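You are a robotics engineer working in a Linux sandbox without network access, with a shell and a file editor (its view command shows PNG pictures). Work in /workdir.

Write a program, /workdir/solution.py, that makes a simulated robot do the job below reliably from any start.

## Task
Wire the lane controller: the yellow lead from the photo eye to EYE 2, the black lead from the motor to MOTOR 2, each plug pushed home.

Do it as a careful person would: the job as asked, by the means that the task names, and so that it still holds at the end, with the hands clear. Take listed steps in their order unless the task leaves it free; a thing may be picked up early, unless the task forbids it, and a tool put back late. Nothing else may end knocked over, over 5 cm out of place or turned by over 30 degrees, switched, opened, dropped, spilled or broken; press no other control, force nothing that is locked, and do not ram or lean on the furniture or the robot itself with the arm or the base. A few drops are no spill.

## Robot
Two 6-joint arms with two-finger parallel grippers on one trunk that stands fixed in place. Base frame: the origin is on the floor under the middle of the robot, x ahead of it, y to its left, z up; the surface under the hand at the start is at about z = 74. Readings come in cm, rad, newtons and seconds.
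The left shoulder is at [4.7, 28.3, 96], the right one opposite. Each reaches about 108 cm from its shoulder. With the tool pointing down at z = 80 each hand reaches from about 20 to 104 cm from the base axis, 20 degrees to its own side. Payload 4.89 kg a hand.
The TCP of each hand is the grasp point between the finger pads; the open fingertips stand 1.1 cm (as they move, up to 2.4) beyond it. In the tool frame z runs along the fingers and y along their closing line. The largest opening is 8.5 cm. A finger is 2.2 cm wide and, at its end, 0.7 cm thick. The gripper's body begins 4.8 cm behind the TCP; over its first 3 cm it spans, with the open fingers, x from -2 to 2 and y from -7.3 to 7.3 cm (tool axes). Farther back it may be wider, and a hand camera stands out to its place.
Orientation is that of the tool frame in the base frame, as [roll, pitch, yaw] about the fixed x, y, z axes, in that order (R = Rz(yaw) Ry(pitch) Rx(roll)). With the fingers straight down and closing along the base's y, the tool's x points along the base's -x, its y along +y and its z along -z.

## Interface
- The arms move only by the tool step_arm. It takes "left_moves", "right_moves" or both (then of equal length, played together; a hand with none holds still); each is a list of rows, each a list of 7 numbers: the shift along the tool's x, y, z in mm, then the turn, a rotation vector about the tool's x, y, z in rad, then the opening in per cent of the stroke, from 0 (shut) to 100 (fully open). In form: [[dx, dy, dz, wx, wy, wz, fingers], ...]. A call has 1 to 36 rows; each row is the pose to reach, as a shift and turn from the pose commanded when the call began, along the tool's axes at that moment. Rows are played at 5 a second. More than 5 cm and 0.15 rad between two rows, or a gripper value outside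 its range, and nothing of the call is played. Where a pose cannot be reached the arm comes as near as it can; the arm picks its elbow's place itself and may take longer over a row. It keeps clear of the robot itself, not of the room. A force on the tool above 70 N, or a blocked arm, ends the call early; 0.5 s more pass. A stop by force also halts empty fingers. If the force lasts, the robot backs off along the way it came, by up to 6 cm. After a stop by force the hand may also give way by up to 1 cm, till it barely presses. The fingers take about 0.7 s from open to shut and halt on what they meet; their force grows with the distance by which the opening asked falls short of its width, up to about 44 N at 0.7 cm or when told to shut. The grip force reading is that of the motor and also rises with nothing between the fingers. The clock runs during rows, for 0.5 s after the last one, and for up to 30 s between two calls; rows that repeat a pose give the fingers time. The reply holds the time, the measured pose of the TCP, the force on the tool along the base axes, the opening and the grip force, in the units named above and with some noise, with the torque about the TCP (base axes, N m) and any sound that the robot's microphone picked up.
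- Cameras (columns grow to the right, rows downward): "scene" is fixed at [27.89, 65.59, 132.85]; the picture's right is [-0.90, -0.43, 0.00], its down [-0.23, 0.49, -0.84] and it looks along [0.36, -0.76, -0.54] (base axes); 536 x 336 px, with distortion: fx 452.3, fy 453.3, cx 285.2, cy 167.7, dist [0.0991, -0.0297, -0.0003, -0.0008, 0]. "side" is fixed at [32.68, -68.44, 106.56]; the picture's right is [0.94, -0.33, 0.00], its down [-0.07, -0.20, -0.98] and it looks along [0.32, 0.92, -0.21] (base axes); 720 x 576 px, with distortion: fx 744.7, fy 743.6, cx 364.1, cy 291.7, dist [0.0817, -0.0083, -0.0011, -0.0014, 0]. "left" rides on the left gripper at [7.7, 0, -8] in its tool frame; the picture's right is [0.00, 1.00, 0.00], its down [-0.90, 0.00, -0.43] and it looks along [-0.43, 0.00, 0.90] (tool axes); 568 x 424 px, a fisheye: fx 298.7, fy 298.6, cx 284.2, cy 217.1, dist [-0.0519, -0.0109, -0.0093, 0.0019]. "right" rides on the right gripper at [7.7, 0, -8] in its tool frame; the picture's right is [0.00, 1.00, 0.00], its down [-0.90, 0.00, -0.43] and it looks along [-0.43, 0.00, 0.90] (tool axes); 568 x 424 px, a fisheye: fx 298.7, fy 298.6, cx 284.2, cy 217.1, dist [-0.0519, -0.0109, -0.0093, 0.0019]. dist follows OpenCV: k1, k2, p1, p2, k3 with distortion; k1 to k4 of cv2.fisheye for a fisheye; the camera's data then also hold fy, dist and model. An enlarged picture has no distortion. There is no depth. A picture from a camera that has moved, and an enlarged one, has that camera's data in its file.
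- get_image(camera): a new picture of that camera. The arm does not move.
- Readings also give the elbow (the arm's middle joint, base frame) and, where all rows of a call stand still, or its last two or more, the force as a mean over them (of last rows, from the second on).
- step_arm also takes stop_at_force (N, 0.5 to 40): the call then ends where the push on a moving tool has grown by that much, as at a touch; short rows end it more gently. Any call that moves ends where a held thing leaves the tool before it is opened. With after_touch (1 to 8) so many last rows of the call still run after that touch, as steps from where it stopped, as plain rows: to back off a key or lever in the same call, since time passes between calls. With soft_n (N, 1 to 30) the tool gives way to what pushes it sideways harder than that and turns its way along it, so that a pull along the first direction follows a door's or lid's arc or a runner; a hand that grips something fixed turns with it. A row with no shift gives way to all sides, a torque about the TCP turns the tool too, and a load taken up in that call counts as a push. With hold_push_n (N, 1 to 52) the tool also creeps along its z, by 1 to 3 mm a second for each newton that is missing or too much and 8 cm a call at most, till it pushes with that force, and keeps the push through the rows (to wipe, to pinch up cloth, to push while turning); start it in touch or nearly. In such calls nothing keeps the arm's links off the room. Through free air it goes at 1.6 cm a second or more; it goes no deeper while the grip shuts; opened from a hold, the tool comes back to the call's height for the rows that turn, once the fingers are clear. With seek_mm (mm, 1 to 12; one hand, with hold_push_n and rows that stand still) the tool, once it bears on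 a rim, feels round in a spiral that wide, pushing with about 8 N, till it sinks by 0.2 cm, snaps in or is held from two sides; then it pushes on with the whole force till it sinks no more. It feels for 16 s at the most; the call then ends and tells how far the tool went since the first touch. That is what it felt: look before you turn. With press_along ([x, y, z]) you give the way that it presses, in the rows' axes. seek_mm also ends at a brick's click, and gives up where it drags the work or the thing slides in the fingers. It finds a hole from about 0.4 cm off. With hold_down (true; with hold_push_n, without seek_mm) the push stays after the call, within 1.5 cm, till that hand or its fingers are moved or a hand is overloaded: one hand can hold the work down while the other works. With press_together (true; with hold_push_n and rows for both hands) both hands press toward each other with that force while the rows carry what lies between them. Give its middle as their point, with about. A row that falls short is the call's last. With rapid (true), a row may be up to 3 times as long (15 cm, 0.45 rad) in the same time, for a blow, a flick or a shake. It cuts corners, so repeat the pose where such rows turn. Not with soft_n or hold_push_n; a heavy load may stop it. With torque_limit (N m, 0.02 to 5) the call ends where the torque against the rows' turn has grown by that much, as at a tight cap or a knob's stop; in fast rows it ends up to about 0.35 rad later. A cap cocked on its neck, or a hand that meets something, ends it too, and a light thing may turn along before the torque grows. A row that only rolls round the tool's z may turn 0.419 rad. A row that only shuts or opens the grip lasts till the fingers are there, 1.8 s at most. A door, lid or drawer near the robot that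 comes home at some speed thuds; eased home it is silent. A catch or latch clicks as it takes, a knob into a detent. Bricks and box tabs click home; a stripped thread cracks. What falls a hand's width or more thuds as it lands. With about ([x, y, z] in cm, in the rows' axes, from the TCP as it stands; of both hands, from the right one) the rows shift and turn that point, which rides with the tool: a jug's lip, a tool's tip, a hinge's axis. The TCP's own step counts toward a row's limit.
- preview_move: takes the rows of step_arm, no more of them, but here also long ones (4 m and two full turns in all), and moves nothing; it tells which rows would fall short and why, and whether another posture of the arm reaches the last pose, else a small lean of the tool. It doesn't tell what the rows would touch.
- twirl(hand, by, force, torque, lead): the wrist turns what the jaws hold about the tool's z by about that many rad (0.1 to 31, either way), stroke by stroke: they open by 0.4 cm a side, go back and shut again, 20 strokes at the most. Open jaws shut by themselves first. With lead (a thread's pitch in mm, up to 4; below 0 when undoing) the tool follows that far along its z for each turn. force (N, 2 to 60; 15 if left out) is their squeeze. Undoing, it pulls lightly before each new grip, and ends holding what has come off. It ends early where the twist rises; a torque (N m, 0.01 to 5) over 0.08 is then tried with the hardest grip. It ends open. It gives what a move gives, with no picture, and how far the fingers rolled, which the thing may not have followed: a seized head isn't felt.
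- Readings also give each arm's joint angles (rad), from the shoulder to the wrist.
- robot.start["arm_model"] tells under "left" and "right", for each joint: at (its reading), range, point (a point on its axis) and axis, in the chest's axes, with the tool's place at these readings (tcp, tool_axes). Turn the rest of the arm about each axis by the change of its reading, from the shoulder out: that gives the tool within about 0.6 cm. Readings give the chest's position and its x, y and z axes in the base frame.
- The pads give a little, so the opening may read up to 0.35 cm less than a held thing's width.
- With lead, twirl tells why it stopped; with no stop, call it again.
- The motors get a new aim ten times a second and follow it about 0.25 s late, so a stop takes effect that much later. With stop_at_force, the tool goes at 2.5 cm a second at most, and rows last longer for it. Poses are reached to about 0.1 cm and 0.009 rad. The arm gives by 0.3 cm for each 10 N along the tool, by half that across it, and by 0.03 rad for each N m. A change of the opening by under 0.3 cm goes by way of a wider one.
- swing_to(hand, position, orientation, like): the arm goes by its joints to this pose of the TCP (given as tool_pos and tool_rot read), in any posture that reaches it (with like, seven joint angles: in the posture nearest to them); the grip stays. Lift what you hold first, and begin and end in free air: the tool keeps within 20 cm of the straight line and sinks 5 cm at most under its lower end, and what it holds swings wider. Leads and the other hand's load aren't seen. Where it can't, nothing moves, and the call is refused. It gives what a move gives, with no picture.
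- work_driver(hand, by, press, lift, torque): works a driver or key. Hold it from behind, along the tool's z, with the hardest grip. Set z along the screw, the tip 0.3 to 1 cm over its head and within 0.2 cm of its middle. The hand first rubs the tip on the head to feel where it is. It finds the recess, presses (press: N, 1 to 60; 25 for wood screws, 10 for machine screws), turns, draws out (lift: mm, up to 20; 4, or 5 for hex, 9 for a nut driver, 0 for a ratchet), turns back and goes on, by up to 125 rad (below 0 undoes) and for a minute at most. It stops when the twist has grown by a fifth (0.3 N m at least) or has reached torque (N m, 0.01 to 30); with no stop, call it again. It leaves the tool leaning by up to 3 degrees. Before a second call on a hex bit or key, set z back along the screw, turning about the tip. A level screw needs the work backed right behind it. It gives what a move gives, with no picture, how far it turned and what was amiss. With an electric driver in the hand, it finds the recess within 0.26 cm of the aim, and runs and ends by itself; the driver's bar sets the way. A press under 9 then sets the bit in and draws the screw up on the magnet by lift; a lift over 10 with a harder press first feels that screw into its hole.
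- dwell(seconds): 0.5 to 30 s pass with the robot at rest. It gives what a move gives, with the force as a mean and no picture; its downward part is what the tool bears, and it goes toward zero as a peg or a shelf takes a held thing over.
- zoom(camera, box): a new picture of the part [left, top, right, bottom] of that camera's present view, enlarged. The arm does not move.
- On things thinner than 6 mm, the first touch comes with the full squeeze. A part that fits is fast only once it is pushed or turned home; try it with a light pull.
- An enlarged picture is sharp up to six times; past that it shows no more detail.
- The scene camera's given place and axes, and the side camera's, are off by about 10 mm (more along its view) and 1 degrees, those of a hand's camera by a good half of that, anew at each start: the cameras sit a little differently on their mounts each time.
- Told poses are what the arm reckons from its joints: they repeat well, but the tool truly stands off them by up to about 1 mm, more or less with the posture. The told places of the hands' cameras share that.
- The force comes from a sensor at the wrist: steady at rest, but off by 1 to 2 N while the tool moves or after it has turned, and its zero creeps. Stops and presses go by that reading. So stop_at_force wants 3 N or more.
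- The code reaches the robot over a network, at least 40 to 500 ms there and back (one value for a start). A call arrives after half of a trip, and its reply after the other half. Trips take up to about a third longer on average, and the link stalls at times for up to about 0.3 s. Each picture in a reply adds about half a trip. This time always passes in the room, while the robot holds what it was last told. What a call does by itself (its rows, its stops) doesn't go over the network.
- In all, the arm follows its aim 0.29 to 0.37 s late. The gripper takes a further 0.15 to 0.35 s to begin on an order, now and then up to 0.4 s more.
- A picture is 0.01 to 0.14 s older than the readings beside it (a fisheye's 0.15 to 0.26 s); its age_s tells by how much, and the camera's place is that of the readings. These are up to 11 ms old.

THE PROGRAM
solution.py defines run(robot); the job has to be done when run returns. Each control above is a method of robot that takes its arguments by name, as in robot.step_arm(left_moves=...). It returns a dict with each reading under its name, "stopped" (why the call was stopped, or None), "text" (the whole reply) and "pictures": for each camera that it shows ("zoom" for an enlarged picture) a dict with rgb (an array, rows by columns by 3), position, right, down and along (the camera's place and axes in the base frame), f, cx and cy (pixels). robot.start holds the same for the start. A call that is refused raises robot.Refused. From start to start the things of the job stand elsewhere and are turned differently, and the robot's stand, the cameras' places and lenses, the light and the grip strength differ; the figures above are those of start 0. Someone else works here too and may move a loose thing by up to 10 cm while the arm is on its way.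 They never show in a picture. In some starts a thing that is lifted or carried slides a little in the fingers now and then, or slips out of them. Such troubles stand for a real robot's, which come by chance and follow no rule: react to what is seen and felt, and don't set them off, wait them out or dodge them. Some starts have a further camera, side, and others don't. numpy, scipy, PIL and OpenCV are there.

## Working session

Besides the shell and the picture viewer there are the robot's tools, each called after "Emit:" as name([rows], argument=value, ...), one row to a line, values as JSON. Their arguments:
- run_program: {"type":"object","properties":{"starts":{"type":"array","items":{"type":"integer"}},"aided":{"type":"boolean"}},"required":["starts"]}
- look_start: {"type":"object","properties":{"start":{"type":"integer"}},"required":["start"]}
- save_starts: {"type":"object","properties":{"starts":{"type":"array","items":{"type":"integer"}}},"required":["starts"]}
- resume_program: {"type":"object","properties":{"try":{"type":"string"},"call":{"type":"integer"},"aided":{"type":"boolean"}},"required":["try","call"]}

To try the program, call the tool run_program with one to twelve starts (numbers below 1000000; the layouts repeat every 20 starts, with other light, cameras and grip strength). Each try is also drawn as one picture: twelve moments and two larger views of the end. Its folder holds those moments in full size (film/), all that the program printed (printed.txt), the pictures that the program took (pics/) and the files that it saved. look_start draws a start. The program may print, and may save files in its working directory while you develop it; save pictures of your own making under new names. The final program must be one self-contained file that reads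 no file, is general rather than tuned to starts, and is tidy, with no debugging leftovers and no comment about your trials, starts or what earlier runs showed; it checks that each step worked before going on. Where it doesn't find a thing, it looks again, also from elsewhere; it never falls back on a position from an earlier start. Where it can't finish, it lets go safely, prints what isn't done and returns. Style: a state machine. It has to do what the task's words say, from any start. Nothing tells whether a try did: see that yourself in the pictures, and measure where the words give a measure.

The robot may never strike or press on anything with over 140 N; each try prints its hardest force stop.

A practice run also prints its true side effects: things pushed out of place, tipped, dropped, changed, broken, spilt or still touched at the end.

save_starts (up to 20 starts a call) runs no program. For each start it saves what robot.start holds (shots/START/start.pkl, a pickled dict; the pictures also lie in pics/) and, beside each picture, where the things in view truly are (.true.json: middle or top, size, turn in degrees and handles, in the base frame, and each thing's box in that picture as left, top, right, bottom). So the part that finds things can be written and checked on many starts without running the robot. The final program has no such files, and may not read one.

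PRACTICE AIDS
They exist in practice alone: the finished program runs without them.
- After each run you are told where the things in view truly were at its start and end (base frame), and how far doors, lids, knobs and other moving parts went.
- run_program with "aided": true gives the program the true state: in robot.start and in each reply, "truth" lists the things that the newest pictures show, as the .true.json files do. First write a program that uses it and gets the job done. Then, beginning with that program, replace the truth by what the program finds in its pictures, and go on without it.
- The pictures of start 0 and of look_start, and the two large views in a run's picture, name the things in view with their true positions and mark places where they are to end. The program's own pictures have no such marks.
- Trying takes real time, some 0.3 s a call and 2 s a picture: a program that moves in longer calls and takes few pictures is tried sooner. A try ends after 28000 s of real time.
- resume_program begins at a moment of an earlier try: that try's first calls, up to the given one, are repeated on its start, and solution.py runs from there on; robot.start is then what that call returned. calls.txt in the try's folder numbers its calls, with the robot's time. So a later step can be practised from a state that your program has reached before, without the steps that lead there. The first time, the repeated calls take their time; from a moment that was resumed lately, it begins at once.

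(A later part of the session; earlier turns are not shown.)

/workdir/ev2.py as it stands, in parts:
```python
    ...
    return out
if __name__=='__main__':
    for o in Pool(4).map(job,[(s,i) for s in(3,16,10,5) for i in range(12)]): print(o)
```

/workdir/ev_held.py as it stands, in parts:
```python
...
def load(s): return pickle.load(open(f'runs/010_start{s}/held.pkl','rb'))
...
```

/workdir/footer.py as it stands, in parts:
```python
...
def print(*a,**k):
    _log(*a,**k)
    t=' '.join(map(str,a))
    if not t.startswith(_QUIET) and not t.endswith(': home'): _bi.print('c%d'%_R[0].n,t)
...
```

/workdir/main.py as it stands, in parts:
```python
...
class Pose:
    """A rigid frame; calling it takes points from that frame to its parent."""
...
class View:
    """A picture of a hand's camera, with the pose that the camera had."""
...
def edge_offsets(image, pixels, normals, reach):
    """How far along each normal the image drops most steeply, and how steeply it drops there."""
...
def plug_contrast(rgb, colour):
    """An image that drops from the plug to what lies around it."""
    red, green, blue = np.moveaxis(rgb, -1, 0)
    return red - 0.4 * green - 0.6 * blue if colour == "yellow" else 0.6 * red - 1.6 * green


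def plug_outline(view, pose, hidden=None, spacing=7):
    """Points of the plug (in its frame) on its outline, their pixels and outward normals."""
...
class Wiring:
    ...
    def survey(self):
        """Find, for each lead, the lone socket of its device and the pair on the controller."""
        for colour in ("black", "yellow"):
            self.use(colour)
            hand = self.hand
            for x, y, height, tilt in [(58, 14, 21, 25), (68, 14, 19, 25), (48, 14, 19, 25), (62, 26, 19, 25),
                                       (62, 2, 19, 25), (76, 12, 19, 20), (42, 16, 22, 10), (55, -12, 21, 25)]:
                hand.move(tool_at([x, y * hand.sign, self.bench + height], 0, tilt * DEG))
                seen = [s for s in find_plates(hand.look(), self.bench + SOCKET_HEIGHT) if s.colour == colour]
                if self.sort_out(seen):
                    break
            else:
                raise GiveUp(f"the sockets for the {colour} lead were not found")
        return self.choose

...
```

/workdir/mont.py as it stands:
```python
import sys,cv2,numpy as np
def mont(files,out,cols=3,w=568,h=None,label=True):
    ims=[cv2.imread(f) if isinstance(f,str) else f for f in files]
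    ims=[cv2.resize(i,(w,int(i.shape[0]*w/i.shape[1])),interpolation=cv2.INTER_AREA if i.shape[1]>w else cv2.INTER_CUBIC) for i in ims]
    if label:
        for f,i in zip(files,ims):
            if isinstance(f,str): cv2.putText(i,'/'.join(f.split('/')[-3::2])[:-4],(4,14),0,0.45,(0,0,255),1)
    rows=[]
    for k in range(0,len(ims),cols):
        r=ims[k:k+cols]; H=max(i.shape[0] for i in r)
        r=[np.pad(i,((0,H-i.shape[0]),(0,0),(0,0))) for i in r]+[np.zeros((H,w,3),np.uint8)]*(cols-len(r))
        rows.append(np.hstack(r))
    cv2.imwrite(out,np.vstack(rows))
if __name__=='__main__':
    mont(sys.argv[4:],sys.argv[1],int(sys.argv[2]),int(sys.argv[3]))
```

Emit:
run_program(starts=[11,9,18,19,6,15], aided=true)

```text
start 11: the program ran to its end; ended at 250 s after 159 calls; force stops 0; side effects: none; picture: runs/011_start11/film.png
truly, at the start (base frame, cm): yellow lead middle [58.7, 9.2, 74.4]; yellow plug middle [62.4, 21.4, 74.8], turned -55.0 degrees; yellow plug middle [71.3, 8.3, 74.9], turned -55.0 degrees; black lead middle [61.1, -3.6, 74.4]; black plug middle [68.5, -14.7, 74.8], turned -105.0 degrees; black plug middle [73.0, 2.6, 74.8], turned -104.0 degrees
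truly, at the end (base frame, cm): yellow lead middle [68.4, 13.6, 76.3]; yellow plug middle [77.5, 24.0, 78.0], turned -90.0 degrees; yellow plug middle [77.5, 3.5, 78.0], turned -90.0 degrees; black lead middle [67.5, -16.9, 75.9]; black plug middle [77.4, -25.0, 78.0], turned -90.0 degrees; black plug middle [77.4, -8.8, 78.0], turned -90.0 degrees
c120 drawing the black lead into the open
c122 stopped: stopped in row 21 (right hand): the force on the tool changed by as much as was asked; the commanded

start 9: the program ran to its end; ended at 207 s after 135 calls; force stops 0; side effects: none; picture: runs/011_start9/film.png
truly, at the start (base frame, cm): yellow lead middle [64.3, 7.5, 74.3]; yellow plug middle [70.4, 18.6, 74.8], turned -68.0 degrees; yellow plug middle [76.5, 3.8, 74.8], turned -68.0 degrees; black lead middle [62.5, -11.8, 74.3]; black plug middle [69.9, -23.0, 74.8], turned -105.0 degrees; black plug middle [74.4, -5.6, 74.8], turned -105.0 degrees
truly, at the end (base frame, cm): yellow lead middle [73.4, 18.7, 76.5]; yellow plug middle [82.5, 29.0, 78.0], turned -90.0 degrees; yellow plug middle [82.5, 8.5, 78.0], turned -90.0 degrees; black lead middle [72.5, -11.9, 76.0]; black plug middle [82.4, -20.0, 78.0], turned -90.0 degrees; black plug middle [82.4, -3.8, 78.0], turned -90.0 degrees

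start 18: the program ran to its end; ended at 256 s after 135 calls; force stops 0; side effects: none; picture: runs/011_start18/film.png
truly, at the start (base frame, cm): yellow lead middle [63.8, 27.7, 74.3]; yellow plug middle [76.4, 29.9, 74.8], turned -119.0 degrees; yellow plug middle [68.6, 15.9, 74.8], turned -119.0 degrees; black lead middle [61.3, -11.6, 74.3]; black plug middle [73.8, -16.4, 74.8], turned -69.0 degrees; black plug middle [67.3, 0.4, 74.8], turned -69.0 degrees
truly, at the end (base frame, cm): yellow lead middle [68.4, 23.7, 76.5]; yellow plug middle [77.5, 34.0, 78.0], turned -90.0 degrees; yellow plug middle [77.5, 13.5, 78.0], turned -90.0 degrees; black lead middle [67.5, -6.9, 76.0]; black plug middle [77.4, -15.0, 78.0], turned -90.0 degrees; black plug middle [77.4, 1.2, 78.0], turned -90.0 degrees

start 19: the program ran to its end; ended at 219 s after 135 calls; force stops 0; side effects: none; picture: runs/011_start19/film.png
truly, at the start (base frame, cm): yellow lead middle [48.1, 11.5, 74.3]; yellow plug middle [60.8, 13.1, 74.8], turned -122.0 degrees; yellow plug middle [52.3, -0.5, 74.8], turned -122.0 degrees; black lead middle [54.7, -19.2, 74.3]; black plug middle [61.4, -30.8, 74.8], turned -108.0 degrees; black plug middle [67.0, -13.7, 74.8], turned -108.0 degrees
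truly, at the end (base frame, cm): yellow lead middle [63.4, 8.7, 76.4]; yellow plug middle [72.5, 19.0, 78.0], turned -90.0 degrees; yellow plug middle [72.5, -1.5, 78.0], turned -90.0 degrees; black lead middle [62.5, -21.9, 76.1]; black plug middle [72.4, -30.0, 78.0], turned -90.0 degrees; black plug middle [72.4, -13.8, 78.0], turned -90.0 degrees

start 6: the program ran to its end; ended at 252 s after 141 calls; force stops 0; side effects: none; picture: runs/011_start6/film.png
truly, at the start (base frame, cm): yellow lead middle [57.7, 15.5, 74.3]; yellow plug middle [68.4, 22.4, 74.8], turned -96.0 degrees; yellow plug middle [66.7, 6.5, 74.8], turned -96.0 degrees; black lead middle [52.2, -9.3, 74.3]; black plug middle [64.8, -13.7, 74.8], turned -67.0 degrees; black plug middle [57.9, 2.9, 74.8], turned -67.0 degrees
truly, at the end (base frame, cm): yellow lead middle [63.4, 18.8, 76.3]; yellow plug middle [72.5, 29.0, 78.0], turned -90.0 degrees; yellow plug middle [72.5, 8.5, 78.0], turned -90.0 degrees; black lead middle [62.5, -11.9, 75.9]; black plug middle [72.4, -20.0, 78.0], turned -90.0 degrees; black plug middle [72.4, -3.8, 78.0], turned -90.0 degrees

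start 15: the program ran to its end; ended at 213 s after 135 calls; force stops 0; side effects: none; picture: runs/011_start15/film.png
truly, at the start (base frame, cm): yellow lead middle [54.7, 16.9, 74.3]; yellow plug middle [67.0, 20.4, 74.8], turned -113.0 degrees; yellow plug middle [60.7, 5.7, 74.8], turned -113.0 degrees; black lead middle [51.9, -9.6, 74.3]; black plug middle [62.9, -17.3, 74.8], turned -83.0 degrees; black plug middle [60.7, 0.6, 74.8], turned -83.0 degrees
truly, at the end (base frame, cm): yellow lead middle [68.4, 13.8, 76.4]; yellow plug middle [77.5, 24.0, 78.0], turned -90.0 degrees; yellow plug middle [77.5, 3.5, 78.0], turned -90.0 degrees; black lead middle [67.5, -16.9, 76.0]; black plug middle [77.4, -25.0, 78.0], turned -90.0 degrees; black plug middle [77.4, -8.8, 78.0], turned -90.0 degrees
```

```bash
cd /workdir && cat > summ.py <<'E'
import sys,glob,re,os
for d in sorted(glob.glob(f'runs/{sys.argv[1]}_start*'),key=lambda d:int(d.split('start')[1])):
    if not os.path.exists(d+'/log.txt'): continue
    L=open(d+'/log.txt').read().split('\n')
    st=''.join({'survey':'S','measure':'M','find':'f','grasp':'g','carry':'c','align':'a','insert':'i','push':'p','check':'k ','regrip':'R','inspect':'','set_down':'<SET>','lost':'<LOST>','drag':'<DRAG>','topple':'<TOP>','recover':'<REC>','finish':'.'}[m[1]] for l in L if (m:=re.match(r'\[(\w+)\]',l)))
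    g=lambda pat:[m[1] for l in L if (m:=re.search(pat,l))]
    print(d.split('/')[1],st)
    mis=[max(map(float,x.split())) for x in g(r'misfit \[(.*)\]')]
    dg=g(r'digit \S+ (\S+)')
    held=[(m[1],m[2].split(),m[3].split()) for l in L if (m:=re.search(r'locate_held.*sup (\S+) d \[(.*?)\] \[(.*?)\]',l))]
    print('    misfit',mis,'digits',''.join(x[0] for x in dg),'| loc',' '.join(g(r'locate_plug.*sup (\S+)')),'| fit',' '.join(g(r'fit_plug.*sup (\S+)')))
    print('    held',' '.join(f'{s}({p[2]},{r[1]})' for s,p,r in held),'| push',' '.join(m[1]+'N/'+m[2]+('' if m[3] else '!NOSNAP') for l in L if (m:=re.search(r'pushed with (\S+) N to (\S+) cm from home(, and)?',l))),'| gap',' '.join(g(r'stands (\S+) cm')))
E
python3 summ.py 011
```

```text
011_start6 SMfgcaipk fgcaipk Mfgcaipk fgcaipk k k k .
    misfit [0.7, 0.7] digits 1111222211112222 | loc 0.98 0.97 0.98 0.95 0.77 0.66 | fit 0.97 0.95 0.77 0.98 0.97 0.78 0.90 0.76 0.61 0.89 0.82 0.70 0.59 0.79 0.78
    held 0.95(-0.04,-0.3) 0.95(-0.02,0.2) 0.87(0.11,-1.2) 0.83(0.09,0.6) | push 24N/-0.10 25N/-0.15 29N/-0.21 24N/-0.29 | gap 0.03 0.01 -0.15 -0.03 -0.15 0.01 0.01
011_start9 SMfgcaipk fgcaipk Mfgcaipk fgcaipk k k k .
    misfit [1.4, 1.0] digits 11112222222211N1 | loc 0.96 0.96 0.98 0.96 0.73 0.71 | fit 0.96 0.91 0.62 0.96 0.91 0.64 0.92 0.83 0.67 0.92 0.84 0.64 0.66 0.60 0.64
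    held 0.92(-0.01,-0.3) 0.90(-0.05,-1.7) 0.89(0.07,-1.3) 0.90(0.16,1.4) | push 23N/0.05 27N/0.00 26N/-0.07 24N/-0.11 | gap 0.06 0.03 -0.09 -0.09 -0.09 0.04 -0.00
011_start11 SMfgcaipk fgcaipk Mfgcaipk f<DRAG>fgcaipk k k k .
    misfit [1.7, 2.7] digits 1111222222221111 | loc 0.98 0.97 0.97 0.86 0.54 0.60 0.78 | fit 0.95 0.91 0.65 0.96 0.95 0.63 0.94 0.84 0.65 0.92 0.83 0.58 0.58 0.63 0.64
    held 0.94(-0.03,-0.5) 0.95(0.02,-0.) 0.88(0.23,3.6) 0.96(0.11,1.4) | push 23N/-0.21 28N/-0.43 25N/-0.36 26N/-0.45 | gap 0.07 0.09 -0.09 -0.11 -0.16 0.09 0.06
011_start15 SMfgcaipk fgcaipk Mfgcaipk fgcaipk k k k .
    misfit [1.2, 0.9] digits 2222111111112222 | loc 0.98 0.97 0.98 0.95 0.69 0.69 | fit 0.97 0.93 0.79 0.97 0.94 0.70 0.92 0.87 0.64 0.91 0.84 0.62 0.63 0.80 0.65
    held 0.93(-0.,-0.) 0.94(-0.03,0.1) 0.95(0.13,1.4) 0.93(0.13,1.3) | push 25N/-0.05 24N/0.06 26N/-0.04 24N/-0.03 | gap 0.00 0.03 -0.08 -0.13 -0.10 0.02 0.00
011_start18 SMfgcaipk fgcaipk Mfgcaipk fgcaipk k k k .
    misfit [0.9, 0.7] digits 1111222211112222 | loc 0.97 0.95 0.97 0.95 0.76 0.70 | fit 0.98 0.95 0.83 0.97 0.95 0.79 0.91 0.57 0.61 0.91 0.62 0.64 0.56 0.79 0.86
    held 0.96(-0.03,-0.2) 0.98(-0.02,-0.1) 0.83(0.22,5.2) 0.90(0.07,3.) | push 25N/-0.06 24N/-0.07 26N/0.07 24N/-0.07 | gap -0.01 -0.00 -0.15 -0.16 0.05 -0.02 -0.04
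011_start19 SMfgcaipk fgcaipk Mfgcaipk fgcaipk k k k .
    misfit [1.2, 1.9] digits 2222111111112222 | loc 0.98 0.97 0.97 0.76 0.88 0.77 | fit 0.97 0.92 0.64 0.97 0.93 0.65 0.94 0.91 0.78 0.93 0.87 0.72 0.74 0.62 0.64
    held 0.93(-0.02,0.) 0.79(0.11,1.5) 0.95(0.09,1.2) 0.95(0.11,1.1) | push 27N/-0.11 24N/0.10 27N/-0.11 26N/-0.11 | gap -0.04 0.02 -0.06 -0.04 -0.05 0.01 0.02
```

Emit:
run_program(starts=[1012,1014,1017,1003,1005,1010,1016,1007,1002,1013,1004,1008], aided=true)

```text
start 1012: the program ran to its end; ended at 233 s after 135 calls; force stops 0; side effects: none; picture: runs/012_start1012/film.png
truly, at the start (base frame, cm): yellow lead middle [55.5, 19.1, 74.3]; yellow plug middle [68.2, 20.4, 74.8], turned -123.0 degrees; yellow plug middle [59.5, 7.0, 74.8], turned -123.0 degrees; black lead middle [56.6, -16.3, 74.3]; black plug middle [64.2, -27.3, 74.8], turned -103.0 degrees; black plug middle [68.3, -9.8, 74.8], turned -103.0 degrees
truly, at the end (base frame, cm): yellow lead middle [68.4, 13.7, 76.4]; yellow plug middle [77.5, 24.0, 78.0], turned -90.0 degrees; yellow plug middle [77.5, 3.5, 78.0], turned -90.0 degrees; black lead middle [67.5, -16.9, 76.1]; black plug middle [77.4, -25.0, 78.0], turned -90.0 degrees; black plug middle [77.4, -8.8, 78.1], turned -90.0 degrees

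start 1014: the program ran to its end; ended at 214 s after 138 calls; force stops 0; side effects: none; picture: runs/012_start1014/film.png
truly, at the start (base frame, cm): yellow lead middle [52.6, 10.2, 74.3]; yellow plug middle [57.9, 21.8, 74.8], turned -63.0 degrees; yellow plug middle [65.1, 7.5, 74.8], turned -63.0 degrees; black lead middle [57.2, -10.0, 74.3]; black plug middle [64.8, -21.0, 74.8], turned -103.0 degrees; black plug middle [68.9, -3.5, 74.8], turned -103.0 degrees
truly, at the end (base frame, cm): yellow lead middle [63.4, 23.7, 76.3]; yellow plug middle [72.5, 34.0, 78.0], turned -90.0 degrees; yellow plug middle [72.5, 13.5, 78.0], turned -90.0 degrees; black lead middle [62.5, -6.9, 76.0]; black plug middle [72.4, -15.0, 78.0], turned -90.0 degrees; black plug middle [72.4, 1.2, 78.0], turned -90.0 degrees
c92 stopped: stopped in row 3 (right hand): the force on the tool changed by as much as was asked; the commanded 
c114 stopped: stopped in row 3 (right hand): the force on the tool changed by as much as was asked; the commanded

start 1017: the program ran to its end; ended at 222 s after 135 calls; force stops 0; side effects: none; picture: runs/012_start1017/film.png
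truly, at the start (base frame, cm): yellow lead middle [49.2, 17.6, 74.3]; yellow plug middle [61.4, 21.4, 74.8], turned -112.0 degrees; yellow plug middle [55.5, 6.5, 74.8], turned -112.0 degrees; black lead middle [54.0, -4.9, 74.3]; black plug middle [61.6, -15.9, 74.8], turned -103.0 degrees; black plug middle [65.7, 1.6, 74.8], turned -103.0 degrees
truly, at the end (base frame, cm): yellow lead middle [63.4, 18.8, 76.2]; yellow plug middle [72.5, 29.0, 78.0], turned -90.0 degrees; yellow plug middle [72.5, 8.5, 77.9], turned -90.0 degrees; black lead middle [62.5, -11.9, 76.0]; black plug middle [72.4, -20.0, 78.0], turned -90.0 degrees; black plug middle [72.4, -3.8, 78.0], turned -90.0 degrees
c91 stopped: stopped in row 3 (right hand): the force on the tool changed by as much as was asked; the commanded 
c112 stopped: stopped in row 3 (right hand): the force on the tool changed by as much as was asked; the commanded

start 1003: the program ran to its end; ended at 249 s after 135 calls; force stops 0; side effects: none; picture: runs/012_start1003/film.png
truly, at the start (base frame, cm): yellow lead middle [55.7, 14.9, 74.3]; yellow plug middle [65.6, 23.0, 74.8], turned -90.0 degrees; yellow plug middle [65.7, 7.0, 74.8], turned -90.0 degrees; black lead middle [63.4, -11.5, 74.3]; black plug middle [75.0, -18.1, 74.8], turned -77.0 degrees; black plug middle [71.0, -0.5, 74.8], turned -77.0 degrees
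truly, at the end (base frame, cm): yellow lead middle [73.4, 23.8, 76.5]; yellow plug middle [82.5, 34.0, 78.0], turned -90.0 degrees; yellow plug middle [82.5, 13.5, 78.0], turned -90.0 degrees; black lead middle [72.5, -6.9, 76.0]; black plug middle [82.4, -15.0, 78.0], turned -90.0 degrees; black plug middle [82.4, 1.2, 78.0], turned -90.0 degrees

start 1005: the program ran to its end; ended at 254 s after 136 calls; force stops 0; side effects: none; picture: runs/012_start1005/film.png
truly, at the start (base frame, cm): yellow lead middle [58.8, 9.3, 74.3]; yellow plug middle [68.0, 18.1, 74.8], turned -85.0 degrees; yellow plug middle [69.4, 2.2, 74.8], turned -85.0 degrees; black lead middle [62.6, -18.2, 74.3]; black plug middle [73.7, -25.7, 74.8], turned -82.0 degrees; black plug middle [71.2, -7.9, 74.8], turned -82.0 degrees
truly, at the end (base frame, cm): yellow lead middle [68.4, 8.8, 76.4]; yellow plug middle [77.5, 19.0, 78.0], turned -90.0 degrees; yellow plug middle [77.5, -1.5, 78.0], turned -90.0 degrees; black lead middle [67.5, -21.9, 76.1]; black plug middle [77.4, -30.0, 78.0], turned -90.0 degrees; black plug middle [77.4, -13.8, 78.0], turned -90.0 degrees

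start 1010: the program ran to its end; ended at 238 s after 139 calls; force stops 0; side effects: none; picture: runs/012_start1010/film.png
truly, at the start (base frame, cm): yellow lead middle [49.8, 14.4, 74.3]; yellow plug middle [57.6, 24.5, 74.8], turned -77.0 degrees; yellow plug middle [61.3, 8.9, 74.8], turned -77.0 degrees; black lead middle [55.4, -11.5, 74.3]; black plug middle [67.1, -18.0, 74.8], turned -77.0 degrees; black plug middle [63.1, -0.5, 74.8], turned -77.0 degrees
truly, at the end (base frame, cm): yellow lead middle [63.4, 18.8, 76.4]; yellow plug middle [72.5, 29.0, 78.0], turned -90.0 degrees; yellow plug middle [72.5, 8.5, 78.0], turned -90.0 degrees; black lead middle [62.5, -11.9, 76.0]; black plug middle [72.4, -20.0, 78.0], turned -90.0 degrees; black plug middle [72.4, -3.8, 78.0], turned -90.0 degrees

start 1016: the program ran to its end; ended at 228 s after 143 calls; force stops 0; side effects: none; picture: runs/012_start1016/film.png
truly, at the start (base frame, cm): yellow lead middle [59.8, 16.6, 74.3]; yellow plug middle [70.7, 23.3, 74.8], turned -97.0 degrees; yellow plug middle [68.7, 7.4, 74.8], turned -97.0 degrees; black lead middle [52.1, -10.2, 74.3]; black plug middle [61.6, -19.6, 74.8], turned -92.0 degrees; black plug middle [62.3, -1.6, 74.8], turned -92.0 degrees
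truly, at the end (base frame, cm): yellow lead middle [68.4, 13.7, 76.3]; yellow plug middle [77.5, 24.0, 78.0], turned -90.0 degrees; yellow plug middle [77.5, 3.5, 78.0], turned -90.0 degrees; black lead middle [67.5, -16.9, 75.9]; black plug middle [77.4, -25.0, 78.0], turned -90.0 degrees; black plug middle [77.4, -8.8, 78.0], turned -90.0 degrees

start 1007: the program ran to its end; ended at 238 s after 135 calls; force stops 0; side effects: none; picture: runs/012_start1007/film.png
truly, at the start (base frame, cm): yellow lead middle [47.6, 0.0, 74.5]; yellow plug middle [57.3, 8.2, 74.8], turned -89.0 degrees; yellow plug middle [57.7, -7.9, 74.8], turned -89.0 degrees; black lead middle [52.2, -11.0, 74.3]; black plug middle [60.6, -21.4, 74.8], turned -99.0 degrees; black plug middle [63.4, -3.6, 74.8], turned -99.0 degrees
truly, at the end (base frame, cm): yellow lead middle [63.3, 8.8, 76.6]; yellow plug middle [72.5, 19.0, 78.0], turned -90.0 degrees; yellow plug middle [72.5, -1.5, 78.0], turned -90.0 degrees; black lead middle [62.5, -22.0, 76.0]; black plug middle [72.4, -30.0, 78.0], turned -89.0 degrees; black plug middle [72.4, -13.8, 78.0], turned -90.0 degrees

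start 1002: the program ran to its end; ended at 270 s after 146 calls; force stops 0; side effects: none; picture: runs/012_start1002/film.png
truly, at the start (base frame, cm): yellow lead middle [62.4, 13.3, 74.3]; yellow plug middle [74.1, 18.3, 74.8], turned -106.0 degrees; yellow plug middle [69.8, 2.9, 74.8], turned -106.0 degrees; black lead middle [72.3, -13.9, 74.3]; black plug middle [85.1, -18.1, 74.8], turned -66.0 degrees; black plug middle [77.8, -1.6, 74.8], turned -66.0 degrees
truly, at the end (base frame, cm): yellow lead middle [73.4, 13.7, 76.5]; yellow plug middle [82.5, 24.0, 78.0], turned -90.0 degrees; yellow plug middle [82.5, 3.5, 78.0], turned -90.0 degrees; black lead middle [72.5, -17.0, 76.0]; black plug middle [82.4, -25.0, 78.0], turned -90.0 degrees; black plug middle [82.4, -8.8, 78.0], turned -90.0 degrees
c88 drawing the black lead into the open
c90 stopped: stopped in row 20 (right hand): the force on the tool changed by as much as was asked; the commanded

start 1013: the program ran to its end; ended at 243 s after 146 calls; force stops 0; side effects: none; picture: runs/012_start1013/film.png
truly, at the start (base frame, cm): yellow lead middle [71.0, 13.2, 74.3]; yellow plug middle [82.7, 18.3, 74.8], turned -105.0 degrees; yellow plug middle [78.5, 2.9, 74.8], turned -105.0 degrees; black lead middle [63.7, -9.3, 74.3]; black plug middle [76.5, -13.2, 74.8], turned -65.0 degrees; black plug middle [69.0, 3.1, 74.8], turned -65.0 degrees
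truly, at the end (base frame, cm): yellow lead middle [73.4, 13.7, 76.5]; yellow plug middle [82.5, 24.0, 78.0], turned -90.0 degrees; yellow plug middle [82.5, 3.5, 78.0], turned -90.0 degrees; black lead middle [72.5, -17.0, 76.0]; black plug middle [82.4, -25.0, 78.0], turned -90.0 degrees; black plug middle [82.4, -8.8, 78.0], turned -90.0 degrees
c27 drawing the yellow lead into the open
c29 stopped: stopped in row 21 (left hand): the force on the tool changed by as much as was asked; the commanded

start 1004: the program ran to its end; ended at 195 s after 135 calls; force stops 0; side effects: none; picture: runs/012_start1004/film.png
truly, at the start (base frame, cm): yellow lead middle [52.3, 24.7, 74.3]; yellow plug middle [63.0, 31.6, 74.8], turned -96.0 degrees; yellow plug middle [61.3, 15.7, 74.8], turned -96.0 degrees; black lead middle [57.0, -5.1, 74.3]; black plug middle [70.2, -7.8, 74.8], turned -59.0 degrees; black plug middle [61.0, 7.7, 74.8], turned -59.0 degrees
truly, at the end (base frame, cm): yellow lead middle [63.4, 23.7, 76.3]; yellow plug middle [72.5, 34.0, 78.0], turned -90.0 degrees; yellow plug middle [72.5, 13.5, 77.9], turned -90.0 degrees; black lead middle [62.5, -6.9, 76.0]; black plug middle [72.4, -15.0, 78.0], turned -90.0 degrees; black plug middle [72.4, 1.2, 78.0], turned -90.0 degrees

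start 1008: the program ran to its end; ended at 208 s after 139 calls; force stops 0; side effects: none; picture: runs/012_start1008/film.png
truly, at the start (base frame, cm): yellow lead middle [64.1, 15.7, 74.3]; yellow plug middle [76.6, 18.2, 74.8], turned -118.0 degrees; yellow plug middle [69.1, 4.0, 74.8], turned -118.0 degrees; black lead middle [58.5, -23.0, 74.3]; black plug middle [71.8, -24.1, 74.8], turned -52.0 degrees; black plug middle [60.8, -9.8, 74.8], turned -52.0 degrees
truly, at the end (base frame, cm): yellow lead middle [68.3, 13.8, 76.8]; yellow plug middle [77.5, 24.0, 78.1], turned -90.0 degrees; yellow plug middle [77.5, 3.5, 78.1], turned -90.0 degrees; black lead middle [67.5, -16.9, 76.0]; black plug middle [77.4, -25.0, 78.0], turned -90.0 degrees; black plug middle [77.4, -8.8, 78.0], turned -90.0 degrees
```

```bash
cd /workdir && python3 summ.py 012; grep -h "socket of" runs/01[12]*/log.txt | awk '{print}' | sed 's/socket of //' | grep "EYE\|MOTOR" | paste - - | cut -c1-150
```

```text
012_start1002 SMfgcaipk fgcaipk Mf<DRAG>fgcaipk fgcaipk k k k .
    misfit [0.5, 0.9] digits 2222111122221111 | loc 0.97 0.96 0.97 0.93 0.69 0.95 0.72 0.69 | fit 0.96 0.93 0.78 0.97 0.94 0.79 0.92 0.85 0.67 0.93 0.59 0.65 0.64 0.76 0.74
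    held 0.94(0.,-0.5) 0.95(-0.01,-0.3) 0.92(0.11,1.6) 0.93(0.13,2.1) | push 25N/-0.07 24N/-0.06 27N/-0.04 26N/-0.02 | gap -0.05 -0.03 -0.10 -0.08 -0.10 -0.04 0.01
012_start1003 SMfgcaipk fgcaipk Mfgcaipk fgcaipk k k k .
    misfit [1.0, 0.6] digits 22221N1111N1N222 | loc 0.97 0.94 0.96 0.92 0.75 0.73 | fit 0.97 0.93 0.82 0.98 0.93 0.87 0.91 0.81 0.72 0.91 0.80 0.66 0.66 0.83 0.87
    held 0.93(0.,-0.2) 0.92(-0.02,0.1) 0.94(0.11,1.2) 0.94(0.08,1.3) | push 28N/0.05 25N/0.02 26N/-0.08 24N/-0.14 | gap -0.01 -0.01 -0.01 -0.11 -0.07 0.01 0.01
012_start1004 SMfgcaipk fgcaipk Mfgcaipk fgcaipk k k k .
    misfit [0.8, 1.3] digits 1111222211112222 | loc 0.97 0.95 0.97 0.67 0.96 0.65 | fit 0.96 0.93 0.77 0.97 0.93 0.82 0.86 0.83 0.64 0.90 0.79 0.73 0.73 0.81 0.81
    held 0.95(-0.02,-0.1) 0.95(-0.01,0.) 0.96(0.04,1.7) 0.92(0.13,1.6) | push 28N/-0.09 26N/-0.04 28N/-0.05 27N/-0.01 | gap -0.09 0.07 -0.07 -0.02 0.02 -0.05 0.07
012_start1005 SMfgcaipk fgcaipk Mfgcaipk fgcaipk k k k .
    misfit [0.4, 0.6] digits 2222111122221111 | loc 0.98 0.98 0.97 0.73 0.93 0.70 | fit 0.96 0.95 0.61 0.97 0.96 0.70 0.92 0.85 0.65 0.91 0.83 0.71 0.78 0.71 0.69
    held 0.96(0.,-0.2) 0.97(-0.02,0.) 0.94(0.11,1.3) 0.94(0.13,1.6) | push 25N/-0.05 26N/-0.11 25N/-0.07 25N/-0.07 | gap -0.02 -0.03 -0.16 -0.01 -0.04 -0.01 -0.03
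012_start1007 SMfgcaipk fgcaipk Mfgcaipk fgcaipk k k k .
    misfit [0.7, 0.7] digits 1111222222221111 | loc 0.97 0.75 0.95 0.70 0.87 0.71 | fit 0.97 0.94 0.83 0.97 0.94 0.73 0.94 0.53 0.65 0.92 0.85 0.63 0.62 0.80 0.75
    held 0.95(-0.02,-0.1) 0.93(-0.02,-0.5) 0.95(0.07,3.2) 0.87(0.18,2.5) | push 24N/0.04 24N/-0.09 28N/0.01 27N/0.04 | gap 0.06 -0.03 -0.09 -0.15 -0.11 0.03 -0.02
012_start1008 SMfgcaipk fgcaipk Mfgcaipk fgcaipk k k k .
    misfit [1.1, 1.7] digits 1111222222221111 | loc 0.97 0.97 0.96 0.94 0.76 0.77 | fit 0.98 0.95 0.61 0.96 0.92 0.62 0.93 0.84 0.63 0.93 0.86 0.62 0.66 0.56 0.61
    held 0.77(-0.02,-3.3) 0.87(-0.08,-1.1) 0.93(0.12,1.5) 0.87(0.12,1.) | push 25N/-0.02 23N/-0.16 27N/-0.09 26N/-0.16 | gap 0.03 -0.01 -0.06 -0.09 -0.09 0.06 -0.00
012_start1010 SMfgcaipk fgcaipk Mfgcaipk fgcaipk k k k .
    misfit [0.5, 0.7] digits 1111222211112222 | loc 0.98 0.96 0.97 0.97 0.69 0.69 | fit 0.95 0.93 0.79 0.97 0.94 0.81 0.90 0.84 0.70 0.91 0.82 0.57 0.71 0.77 0.81
    held 0.95(-0.03,-0.2) 0.78(-0.32,-11.8) 0.96(0.11,1.3) 0.96(0.07,1.6) | push 23N/-0.04 24N/-0.06 25N/-0.16 27N/-0.16 | gap 0.00 0.00 -0.01 -0.09 -0.03 -0.00 0.00
012_start1012 SMfgcaipk fgcaipk Mfgcaipk fgcaipk k k k .
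    misfit [1.0, 1.3] digits 2222111111N12222 | loc 0.97 0.97 0.93 0.97 0.72 0.71 | fit 0.96 0.93 0.78 0.97 0.92 0.82 0.80 0.85 0.66 0.82 0.89 0.65 0.67 0.80 0.84
    held 0.92(-0.01,-0.1) 0.85(0.04,1.3) 0.93(0.12,1.7) 0.92(0.,0.2) | push 23N/0.06 26N/0.09 26N/-0.04 25N/-0.14 | gap 0.07 0.03 -0.09 -0.16 -0.05 0.05 -0.03
012_start1013 SMf<DRAG>fgcaipk fgcaipk Mfgcaipk fgcaipk k k k .
    misfit [1.1, 0.8] digits 2222111111112222 | loc 0.98 0.97 0.97 0.98 0.97 0.92 0.73 0.75 | fit 0.97 0.92 0.65 0.96 0.92 0.64 0.92 0.81 0.74 0.92 0.84 0.75 0.63 0.76 0.66
    held 0.91(-0.02,-0.1) 0.93(-0.03,0.) 0.93(0.15,1.7) 0.81(0.11,1.) | push 25N/-0.05 24N/-0.02 25N/-0.11 25N/-0.09 | gap -0.03 0.00 -0.02 -0.06 -0.13 -0.03 -0.02
012_start1014 SMfgcaipk fgcaipk Mfgcaipk fgcaipk k k k .
    misfit [0.6, 1.3] digits 22221111N22211N1 | loc 0.96 0.97 0.98 0.95 0.73 0.79 | fit 0.95 0.92 0.61 0.97 0.94 0.64 0.93 0.77 0.65 0.93 0.82 0.60 0.58 0.57 0.65
    held 0.88(0.,-0.3) 0.93(-0.01,0.2) 0.91(0.12,1.6) 0.92(0.11,1.1) | push 25N/-0.04 23N/0.02 25N/-0.09 25N/-0.16 | gap 0.05 0.03 -0.00 -0.04 0.03 0.01 0.03
012_start1016 SMfgcaipk fgcaipk Mfgcaipk fgcaipk k k k .
    misfit [1.6, 0.8] digits 1111222211112222 | loc 0.98 0.98 0.96 0.72 0.96 0.68 | fit 0.97 0.93 0.67 0.96 0.94 0.76 0.93 0.80 0.75 0.93 0.76 0.72 0.59 0.75 0.67
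    held 0.95(-0.04,-0.2) 0.96(0.01,-0.3) 0.93(0.15,1.4) 0.88(0.16,1.3) | push 25N/-0.09 24N/-0.17 25N/-0.42 25N/-0.30 | gap 0.04 0.01 -0.01 -0.02 -0.11 0.03 -0.00
012_start1017 SMfgcaipk fgcaipk Mfgcaipk fgcaipk k k k .
    misfit [1.7, 0.7] digits 2222111111N12222 | loc 0.99 0.97 0.98 0.70 0.91 0.69 | fit 0.97 0.93 0.70 0.97 0.95 0.65 0.94 0.85 0.61 0.92 0.84 0.68 0.60 0.70 0.63
    held 0.89(-0.05,-0.1) 0.83(0.13,0.1) 0.91(0.13,1.6) 0.92(0.04,-2.6) | push 25N/-0.05 23N/0.19 24N/-0.12 26N/-0.11 | gap -0.01 0.10 -0.03 0.02 -0.07 -0.04 0.09
EYE 2 at [78.99  3.6  77.88], heading -0.1 deg	MOTOR 2 at [78.85 -8.72 77.87], heading -0.1 deg
EYE 2 at [79.    3.41 77.86], heading 0.2 deg	MOTOR 2 at [79.03 -8.93 77.92], heading -0.1 deg
EYE 2 at [78.93 13.5  78.01], heading -0.0 deg	MOTOR 2 at [78.89  1.17 77.83], heading 0.1 deg
EYE 2 at [74.02 -1.62 78.03], heading 0.1 deg	MOTOR 2 at [ 74.14 -13.78  77.96], heading 0.1 deg
EYE 2 at [74.11  8.45 77.94], heading -0.0 deg	MOTOR 2 at [74.08 -3.8  77.98], heading -0.1 deg
EYE 2 at [83.9   8.46 77.93], heading -0.1 deg	MOTOR 2 at [83.92 -3.89 77.95], heading -0.1 deg
EYE 2 at [84.04  3.68 78.03], heading 0.0 deg	MOTOR 2 at [84.01 -8.71 77.83], heading -0.1 deg
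EYE 2 at [84.05 13.46 77.98], heading 0.1 deg	MOTOR 2 at [84.04  1.29 77.86], heading 0.0 deg
EYE 2 at [73.96 13.37 78.14], heading 0.0 deg	MOTOR 2 at [73.96  1.04 77.8 ], heading -0.1 deg
EYE 2 at [78.95 -1.37 78.18], heading 0.1 deg	MOTOR 2 at [ 78.97 -13.74  78.01], heading -0.1 deg
EYE 2 at [74.17 -1.47 78.18], heading -0.1 deg	MOTOR 2 at [ 74.14 -13.68  77.99], heading -0.1 deg
EYE 2 at [79.09  3.48 78.07], heading -0.0 deg	MOTOR 2 at [79.1  -8.81 77.94], heading -0.1 deg
EYE 2 at [73.95  8.45 78.07], heading 0.1 deg	MOTOR 2 at [74.   -3.91 78.01], heading -0.1 deg
EYE 2 at [79.11  3.53 78.06], heading -0.0 deg	MOTOR 2 at [79.12 -8.73 78.04], heading -0.1 deg
EYE 2 at [84.1   3.63 78.05], heading 0.0 deg	MOTOR 2 at [84.02 -8.64 77.95], heading -0.1 deg
EYE 2 at [73.95 13.44 78.04], heading -0.1 deg	MOTOR 2 at [73.87  1.12 77.82], heading -0.0 deg
EYE 2 at [78.99  3.6  78.07], heading 0.0 deg	MOTOR 2 at [78.98 -8.71 78.01], heading -0.1 deg
EYE 2 at [74.17  8.43 78.08], heading 0.1 deg	MOTOR 2 at [74.14 -3.8  77.93], heading 0.1 deg
```

```bash
cd /workdir && cat > moved.py <<'E'
import sys,glob,re,json,numpy as np
def start_plugs(s):
    T=set()
    for f in glob.glob(f'shots/{s%20}/**/*.true.json',recursive=True):
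        d=json.load(open(f))
        for t in (d if isinstance(d,list) else d.get('things',d)):
            if 'plug' in t['name']: T.add((t['name'].split()[0],tuple(t['centre'][:2])))
    return T
for d in sorted(sum([glob.glob(f'runs/{a}_start*') for a in sys.argv[1:]],[])):
    s=int(d.split('start')[1]); T=start_plugs(s); out=''
    for l in open(d+'/log.txt'):
        if m:=re.match(r'(yellow|black) plug for .* at \[(.*)\], heading (\S+)',l):
            p=np.array(m[2].split(),float)[:2]
            out+=' %s%.1f(%s)'%(m[1][0],min(np.linalg.norm(p-c) for n,c in T if n==m[1]),m[3])
    print(d,out)
E
python3 moved.py 011 012; grep -n "#" runs/012_start1007/log.txt | cut -c1-100 | sed -n '1,40p'
```

```text
runs/011_start11  y0.1(34) y2.0(11) b0.3(-27) b5.8(73) b5.0(19)
runs/011_start15  y0.2(-23) y0.3(-47) b0.1(7) b1.2(58)
runs/011_start18  y0.2(-29) y0.2(-19) b0.1(21) b0.3(3)
runs/011_start19  y0.1(-32) y0.5(-64) b0.3(-18) b0.3(-9)
runs/011_start6  y0.0(-6) y0.5(-28) b0.3(23) b0.5(43)
runs/011_start9  y0.1(22) y2.1(-36) b0.2(-15) b0.2(-11)
runs/012_start1002  y0.2(-16) y0.5(-40) b0.2(24) b13.4(21) b6.5(8)
runs/012_start1003  y0.0(1) y2.2(-71) b0.3(13) b0.4(5)
runs/012_start1004  y0.1(-6) y0.2(-25) b0.2(30) b0.2(35)
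runs/012_start1005  y0.2(5) y0.3(-10) b0.1(8) b0.2(17)
runs/012_start1007  y0.3(1) y2.2(-63) b0.3(-9) b1.2(39)
runs/012_start1008  y0.1(-28) y0.1(-25) b0.2(38) b0.5(29)
runs/012_start1010  y0.1(13) y0.6(-32) b0.2(13) b0.2(17)
runs/012_start1012  y0.1(-33) y0.4(-49) b0.3(-13) b0.4(-4)
runs/012_start1013  y0.1(-15) y10.6(-7) y3.9(-15) b0.2(25) b1.0(59)
runs/012_start1014  y0.2(27) y2.8(-42) b0.1(-14) b0.1(-23)
runs/012_start1016  y0.1(-7) y0.1(-14) b0.1(-2) b0.9(46)
runs/012_start1017  y0.0(-22) y0.7(-61) b0.3(-13) b0.7(16)
15:   #1 locate_plug [57.92 -7.95 74.9 ] rpy [-0.1  0.1  1. ] sup 0.97 | true [57.7, -7.9, 74.8] yaw
16:   #2 trace 35.5 cm [55.3 -8.3 74.3] -> [56.   7.9 74.3] (0.15s)
17:   #3 locate_plug [57.54  8.11 74.88] rpy [ 0.9 -0.5  1.1] sup 0.75 | true [57.3, 8.2, 74.8] yaw 
18:   #4 trace 35.5 cm [54.9  8.1 74.3] -> [56.5 -8.4 74.3] (0.12s)
21:   #5 fit_plug [57.55  8.17 74.86] rpy [-0.1 -0.5  1. ] sup 0.97 | true [57.3, 8.2, 74.8] yaw 1.0
22:   #6 fit_plug [57.53  8.18 74.85] rpy [-0.2 -0.4  0.9] sup 0.94 | true [57.3, 8.1, 74.8] yaw 1.0
25:   #7 locate_held [63.95 19.03 78.16] rpy [-0.  -0.1 -0.2] sup 0.95 d [-0.01  0.01 -0.02] [-0.  -
35:   #8 fit_plug [72.71 19.04 78.1 ] rpy [-0.   0.4 -0.2] sup 0.83 | true [72.5, 19.0, 78.0] yaw 0.
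38:   #9 locate_plug [58.08 -5.76 74.93] rpy [  0.2  -0.1 -63.4] sup 0.95 | true [57.9, -5.8, 74.8] 
39:   #10 trace 35.5 cm [56.9 -3.5 74.4] -> [71.1 20.6 74.4] (0.13s)
43:   #11 fit_plug [58.06 -5.77 74.84] rpy [ -0.1  -0.4 -63.5] sup 0.97 | true [57.9, -5.8, 74.8] ya
44:   #12 fit_plug [58.11 -5.74 74.86] rpy [ -0.2  -0.4 -63.1] sup 0.94 | true [57.9, -5.7, 74.8] ya
48:   #13 locate_held [64.01 -1.51 78.12] rpy [ 0.  -0.3 -0.1] sup 0.93 d [ 0.14 -0.02 -0.02] [-0.  
58:   #14 fit_plug [72.7  -1.47 78.16] rpy [ 0.1  0.8 -0. ] sup 0.73 | true [72.5, -1.5, 78.0] yaw 0
73:   #15 locate_plug [63.73 -3.59 74.77] rpy [-0.   0.1 -9.5] sup 0.70 | true [63.4, -3.6, 74.8] ya
74:   #16 trace 35.5 cm [61.2 -2.9 74.2] -> [ 58.  -20.9  74.2] (0.13s)
75:   #17 locate_plug [ 60.86 -21.35  74.73] rpy [-0.5 -0.4 -9.2] sup 0.87 | true [60.6, -21.4, 74.8
76:   #18 trace 35.5 cm [ 58.3 -20.9  74.2] -> [60.9 -3.  74.2] (0.14s)
79:   #19 fit_plug [ 61.01 -21.32  74.63] rpy [-0.2 -1.9 -9.4] sup 0.94 | true [60.6, -21.4, 74.8] y
80:   #20 fit_plug [ 60.95 -21.26  74.7 ] rpy [ 0.2 -3.8 -9.8] sup 0.53 | true [60.6, -21.3, 74.8] y
83:   #21 locate_held [ 64.17 -29.94  78.08] rpy [-0.2  3.2 -0.4] sup 0.95 d [-0.06  0.03  0.07] [-0
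93:   #22 fit_plug [ 72.75 -29.88  77.99] rpy [ 0.1 -2.2  0.5] sup 0.65 | true [72.4, -30.0, 78.0] y
96:   #23 locate_plug [63.79 -4.78 74.77] rpy [ 0.1  0.3 39.4] sup 0.71 | true [63.5, -4.9, 74.8] ya
97:   #24 trace 35.5 cm [61.9 -6.3 74.2] -> [ 69.3 -31.3  74.2] (0.15s)
100:   #25 fit_plug [63.89 -4.56 74.63] rpy [-0.3 -1.5 39.2] sup 0.92 | true [63.5, -4.9, 74.8] yaw 
101:   #26 fit_plug [63.89 -4.57 74.66] rpy [-0.5 -2.1 39.1] sup 0.85 | true [63.6, -4.9, 74.8] yaw 
104:   #27 locate_held [ 64.02 -13.73  78.09] rpy [-0.2  2.4 -0.4] sup 0.87 d [-0.27  0.06  0.18] [-
114:   #28 fit_plug [ 72.79 -13.66  77.99] rpy [ 0.5 -0.5  0.6] sup 0.63 | true [72.4, -13.8, 78.0] 
118:   #29 fit_plug [ 72.77 -29.87  77.98] rpy [ 0.  -0.9  0.8] sup 0.62 | true [72.4, -30.0, 78.0] 
122:   #30 fit_plug [72.74 19.05 78.09] rpy [ 0.   0.4 -0. ] sup 0.80 | true [72.5, 19.0, 78.0] yaw 
126:   #31 fit_plug [72.69 -1.47 78.15] rpy [ 0.1  1.1 -0. ] sup 0.75 | true [72.5, -1.5, 78.0] yaw 
```

```bash
cd /workdir && python3 mont.py view/a.png 4 450 runs/012_start1007/dbg_0{03,15,19,20,21,22,23,29}.jpg; grep -h "fit_plug.*sup 0.5" runs/01[12]*/log.txt | cut -c1-80 | head -0; for f in runs/012_start1008 runs/012_start1014 runs/012_start1010; do grep -H "fit_plug.*sup 0.5" $f/log.txt | cut -c1-110; done
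```

```text
runs/012_start1008/log.txt:   #32 fit_plug [77.64 24.   78.02] rpy [-0.6  0.3  0. ] sup 0.56 | true [77.5, 24.
runs/012_start1014/log.txt:   #29 fit_plug [ 72.36 -15.09  77.8 ] rpy [ 0.1 -1.4  0.1] sup 0.58 | true [72.4, 
runs/012_start1014/log.txt:   #30 fit_plug [72.42 33.95 78.06] rpy [-0.3 -0.5  0.4] sup 0.57 | true [72.5, 34.
runs/012_start1010/log.txt:   #28 fit_plug [72.6  -3.91 78.  ] rpy [ 0.4 -0.5  0.7] sup 0.57 | true [72.4, -3.
```

View /workdir/view/a.png

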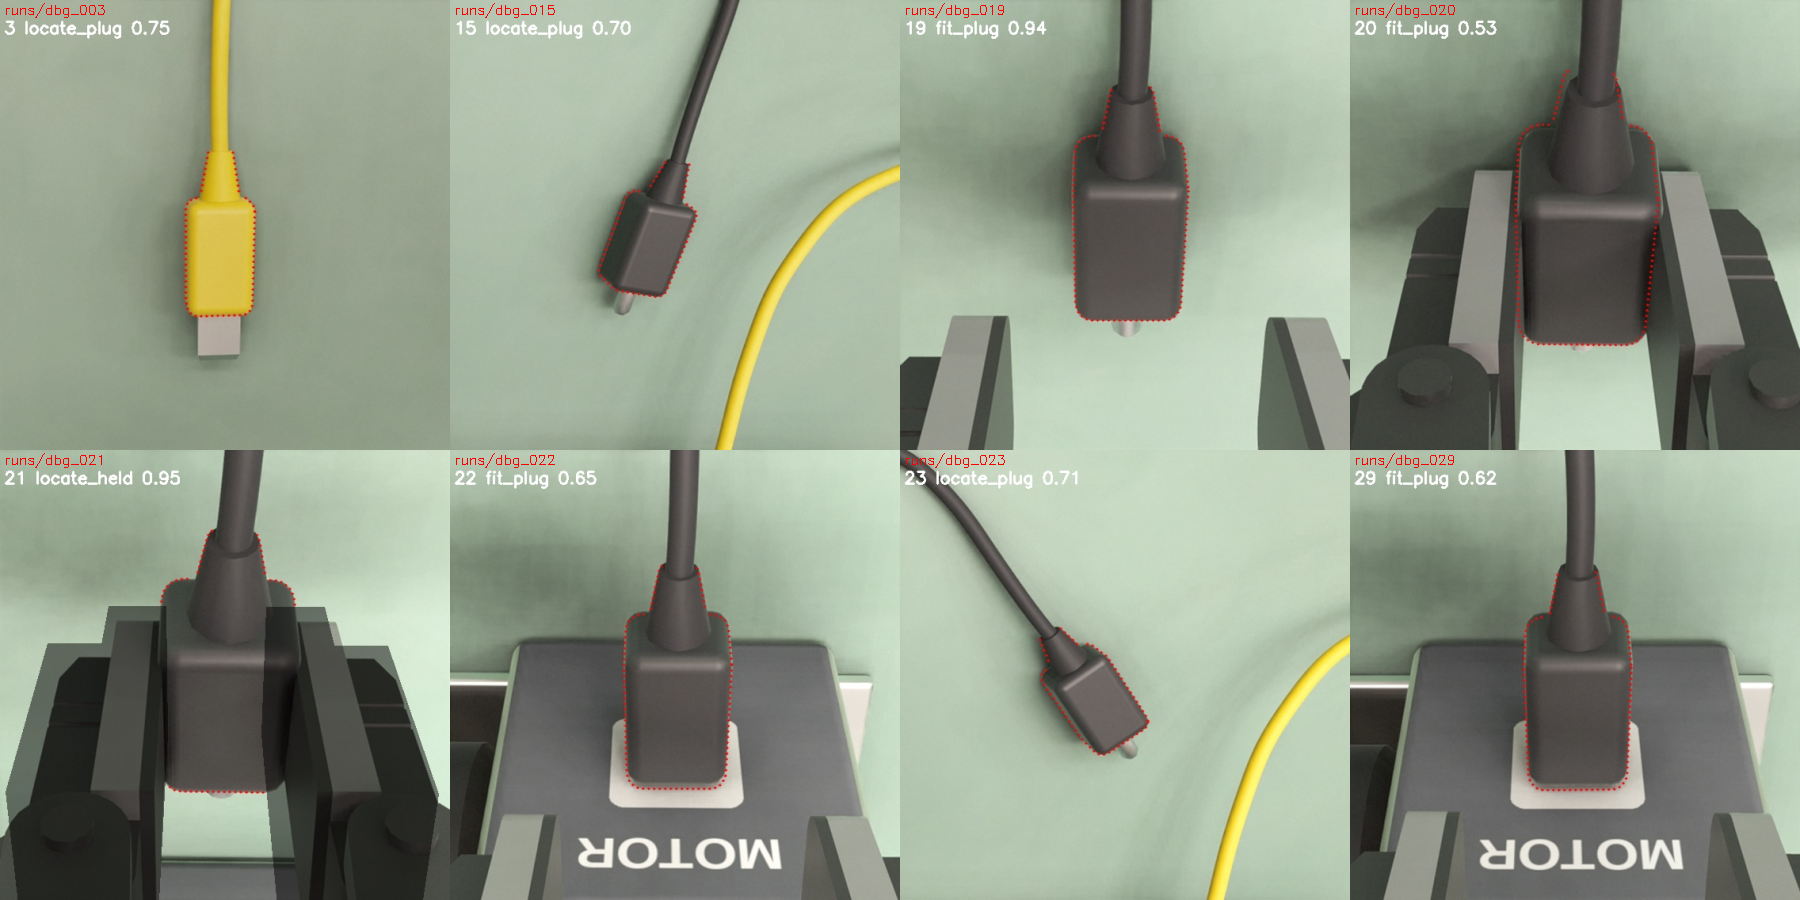

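```bash
cd /workdir && cat > ev3.py <<'E'
import pickle,glob,numpy as np,cv2,sys
from main import *
np.set_printoptions(suppress=True,linewidth=200,precision=2)
def recs(pat):
    for f in sorted(glob.glob(f'runs/{pat}/fits.pkl')):
        for r in pickle.load(open(f,'rb')):
            if r[0]!='adjust': yield f.split('/')[1],r
def draw(view,pose,tag,hid=None,size=500,crop=None):
    im=view.picture['rgb'][...,::-1].copy(); im=(255*(im/255.)**0.7).astype(np.uint8)
    _,px,n=plug_outline(view,pose,hid)
    o,d=edge_offsets(plug_contrast(view.rgb,tag[0]),px,n,4)
    c=px.mean(0).astype(int); h=int(np.abs(px-c).max()*1.4); k=size/(2*h)
    M=np.array([[k,0,(h-c[0])*k],[0,k,(h-c[1])*k]]); im=cv2.warpAffine(im,M,(size,size),flags=cv2.INTER_CUBIC)
    for (u,v),oo,dd in zip(px*k+M[:,2],o,d): cv2.circle(im,(int(round(u*8)),int(round(v*8))),14,(0,255,0) if abs(oo)<1.2 and dd>1.5 else (0,0,255),-1,cv2.LINE_AA,3)
    cv2.putText(im,tag[1],(5,22),0,0.6,(255,255,255),2); return im
if __name__=='__main__':
    ims=[]
    for d,r in recs('012_start100[237]'):
        name,N,pic,vp,c,a,res,sup,truth=r
        if name=='locate_plug' and sup<0.8 and len(ims)<6:
            v=View(pic,Pose(*vp)); print(pic['rgb'].shape,pic['f'],pic['cx'],pic['cy'],pic.get('fy'))
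            ims.append(draw(v,Pose(*res),(c,f'{d} {N} {sup:.2f}')))
    cv2.imwrite('view/a.png',np.vstack([np.hstack(ims[i:i+3]) for i in range(0,6,3)]))
E
python3 ev3.py
```

```text
(568, 568, 3) 1523.1 -278.1 272.7 None
(568, 568, 3) 1654.5 -65.5 453.5 None
(568, 568, 3) 1645.5 -76.0 458.7 None
(568, 568, 3) 1649.9 111.9 568.6 None
(568, 568, 3) 1645.5 100.4 568.6 None
(568, 568, 3) 1339.0 144.3 749.2 None
```

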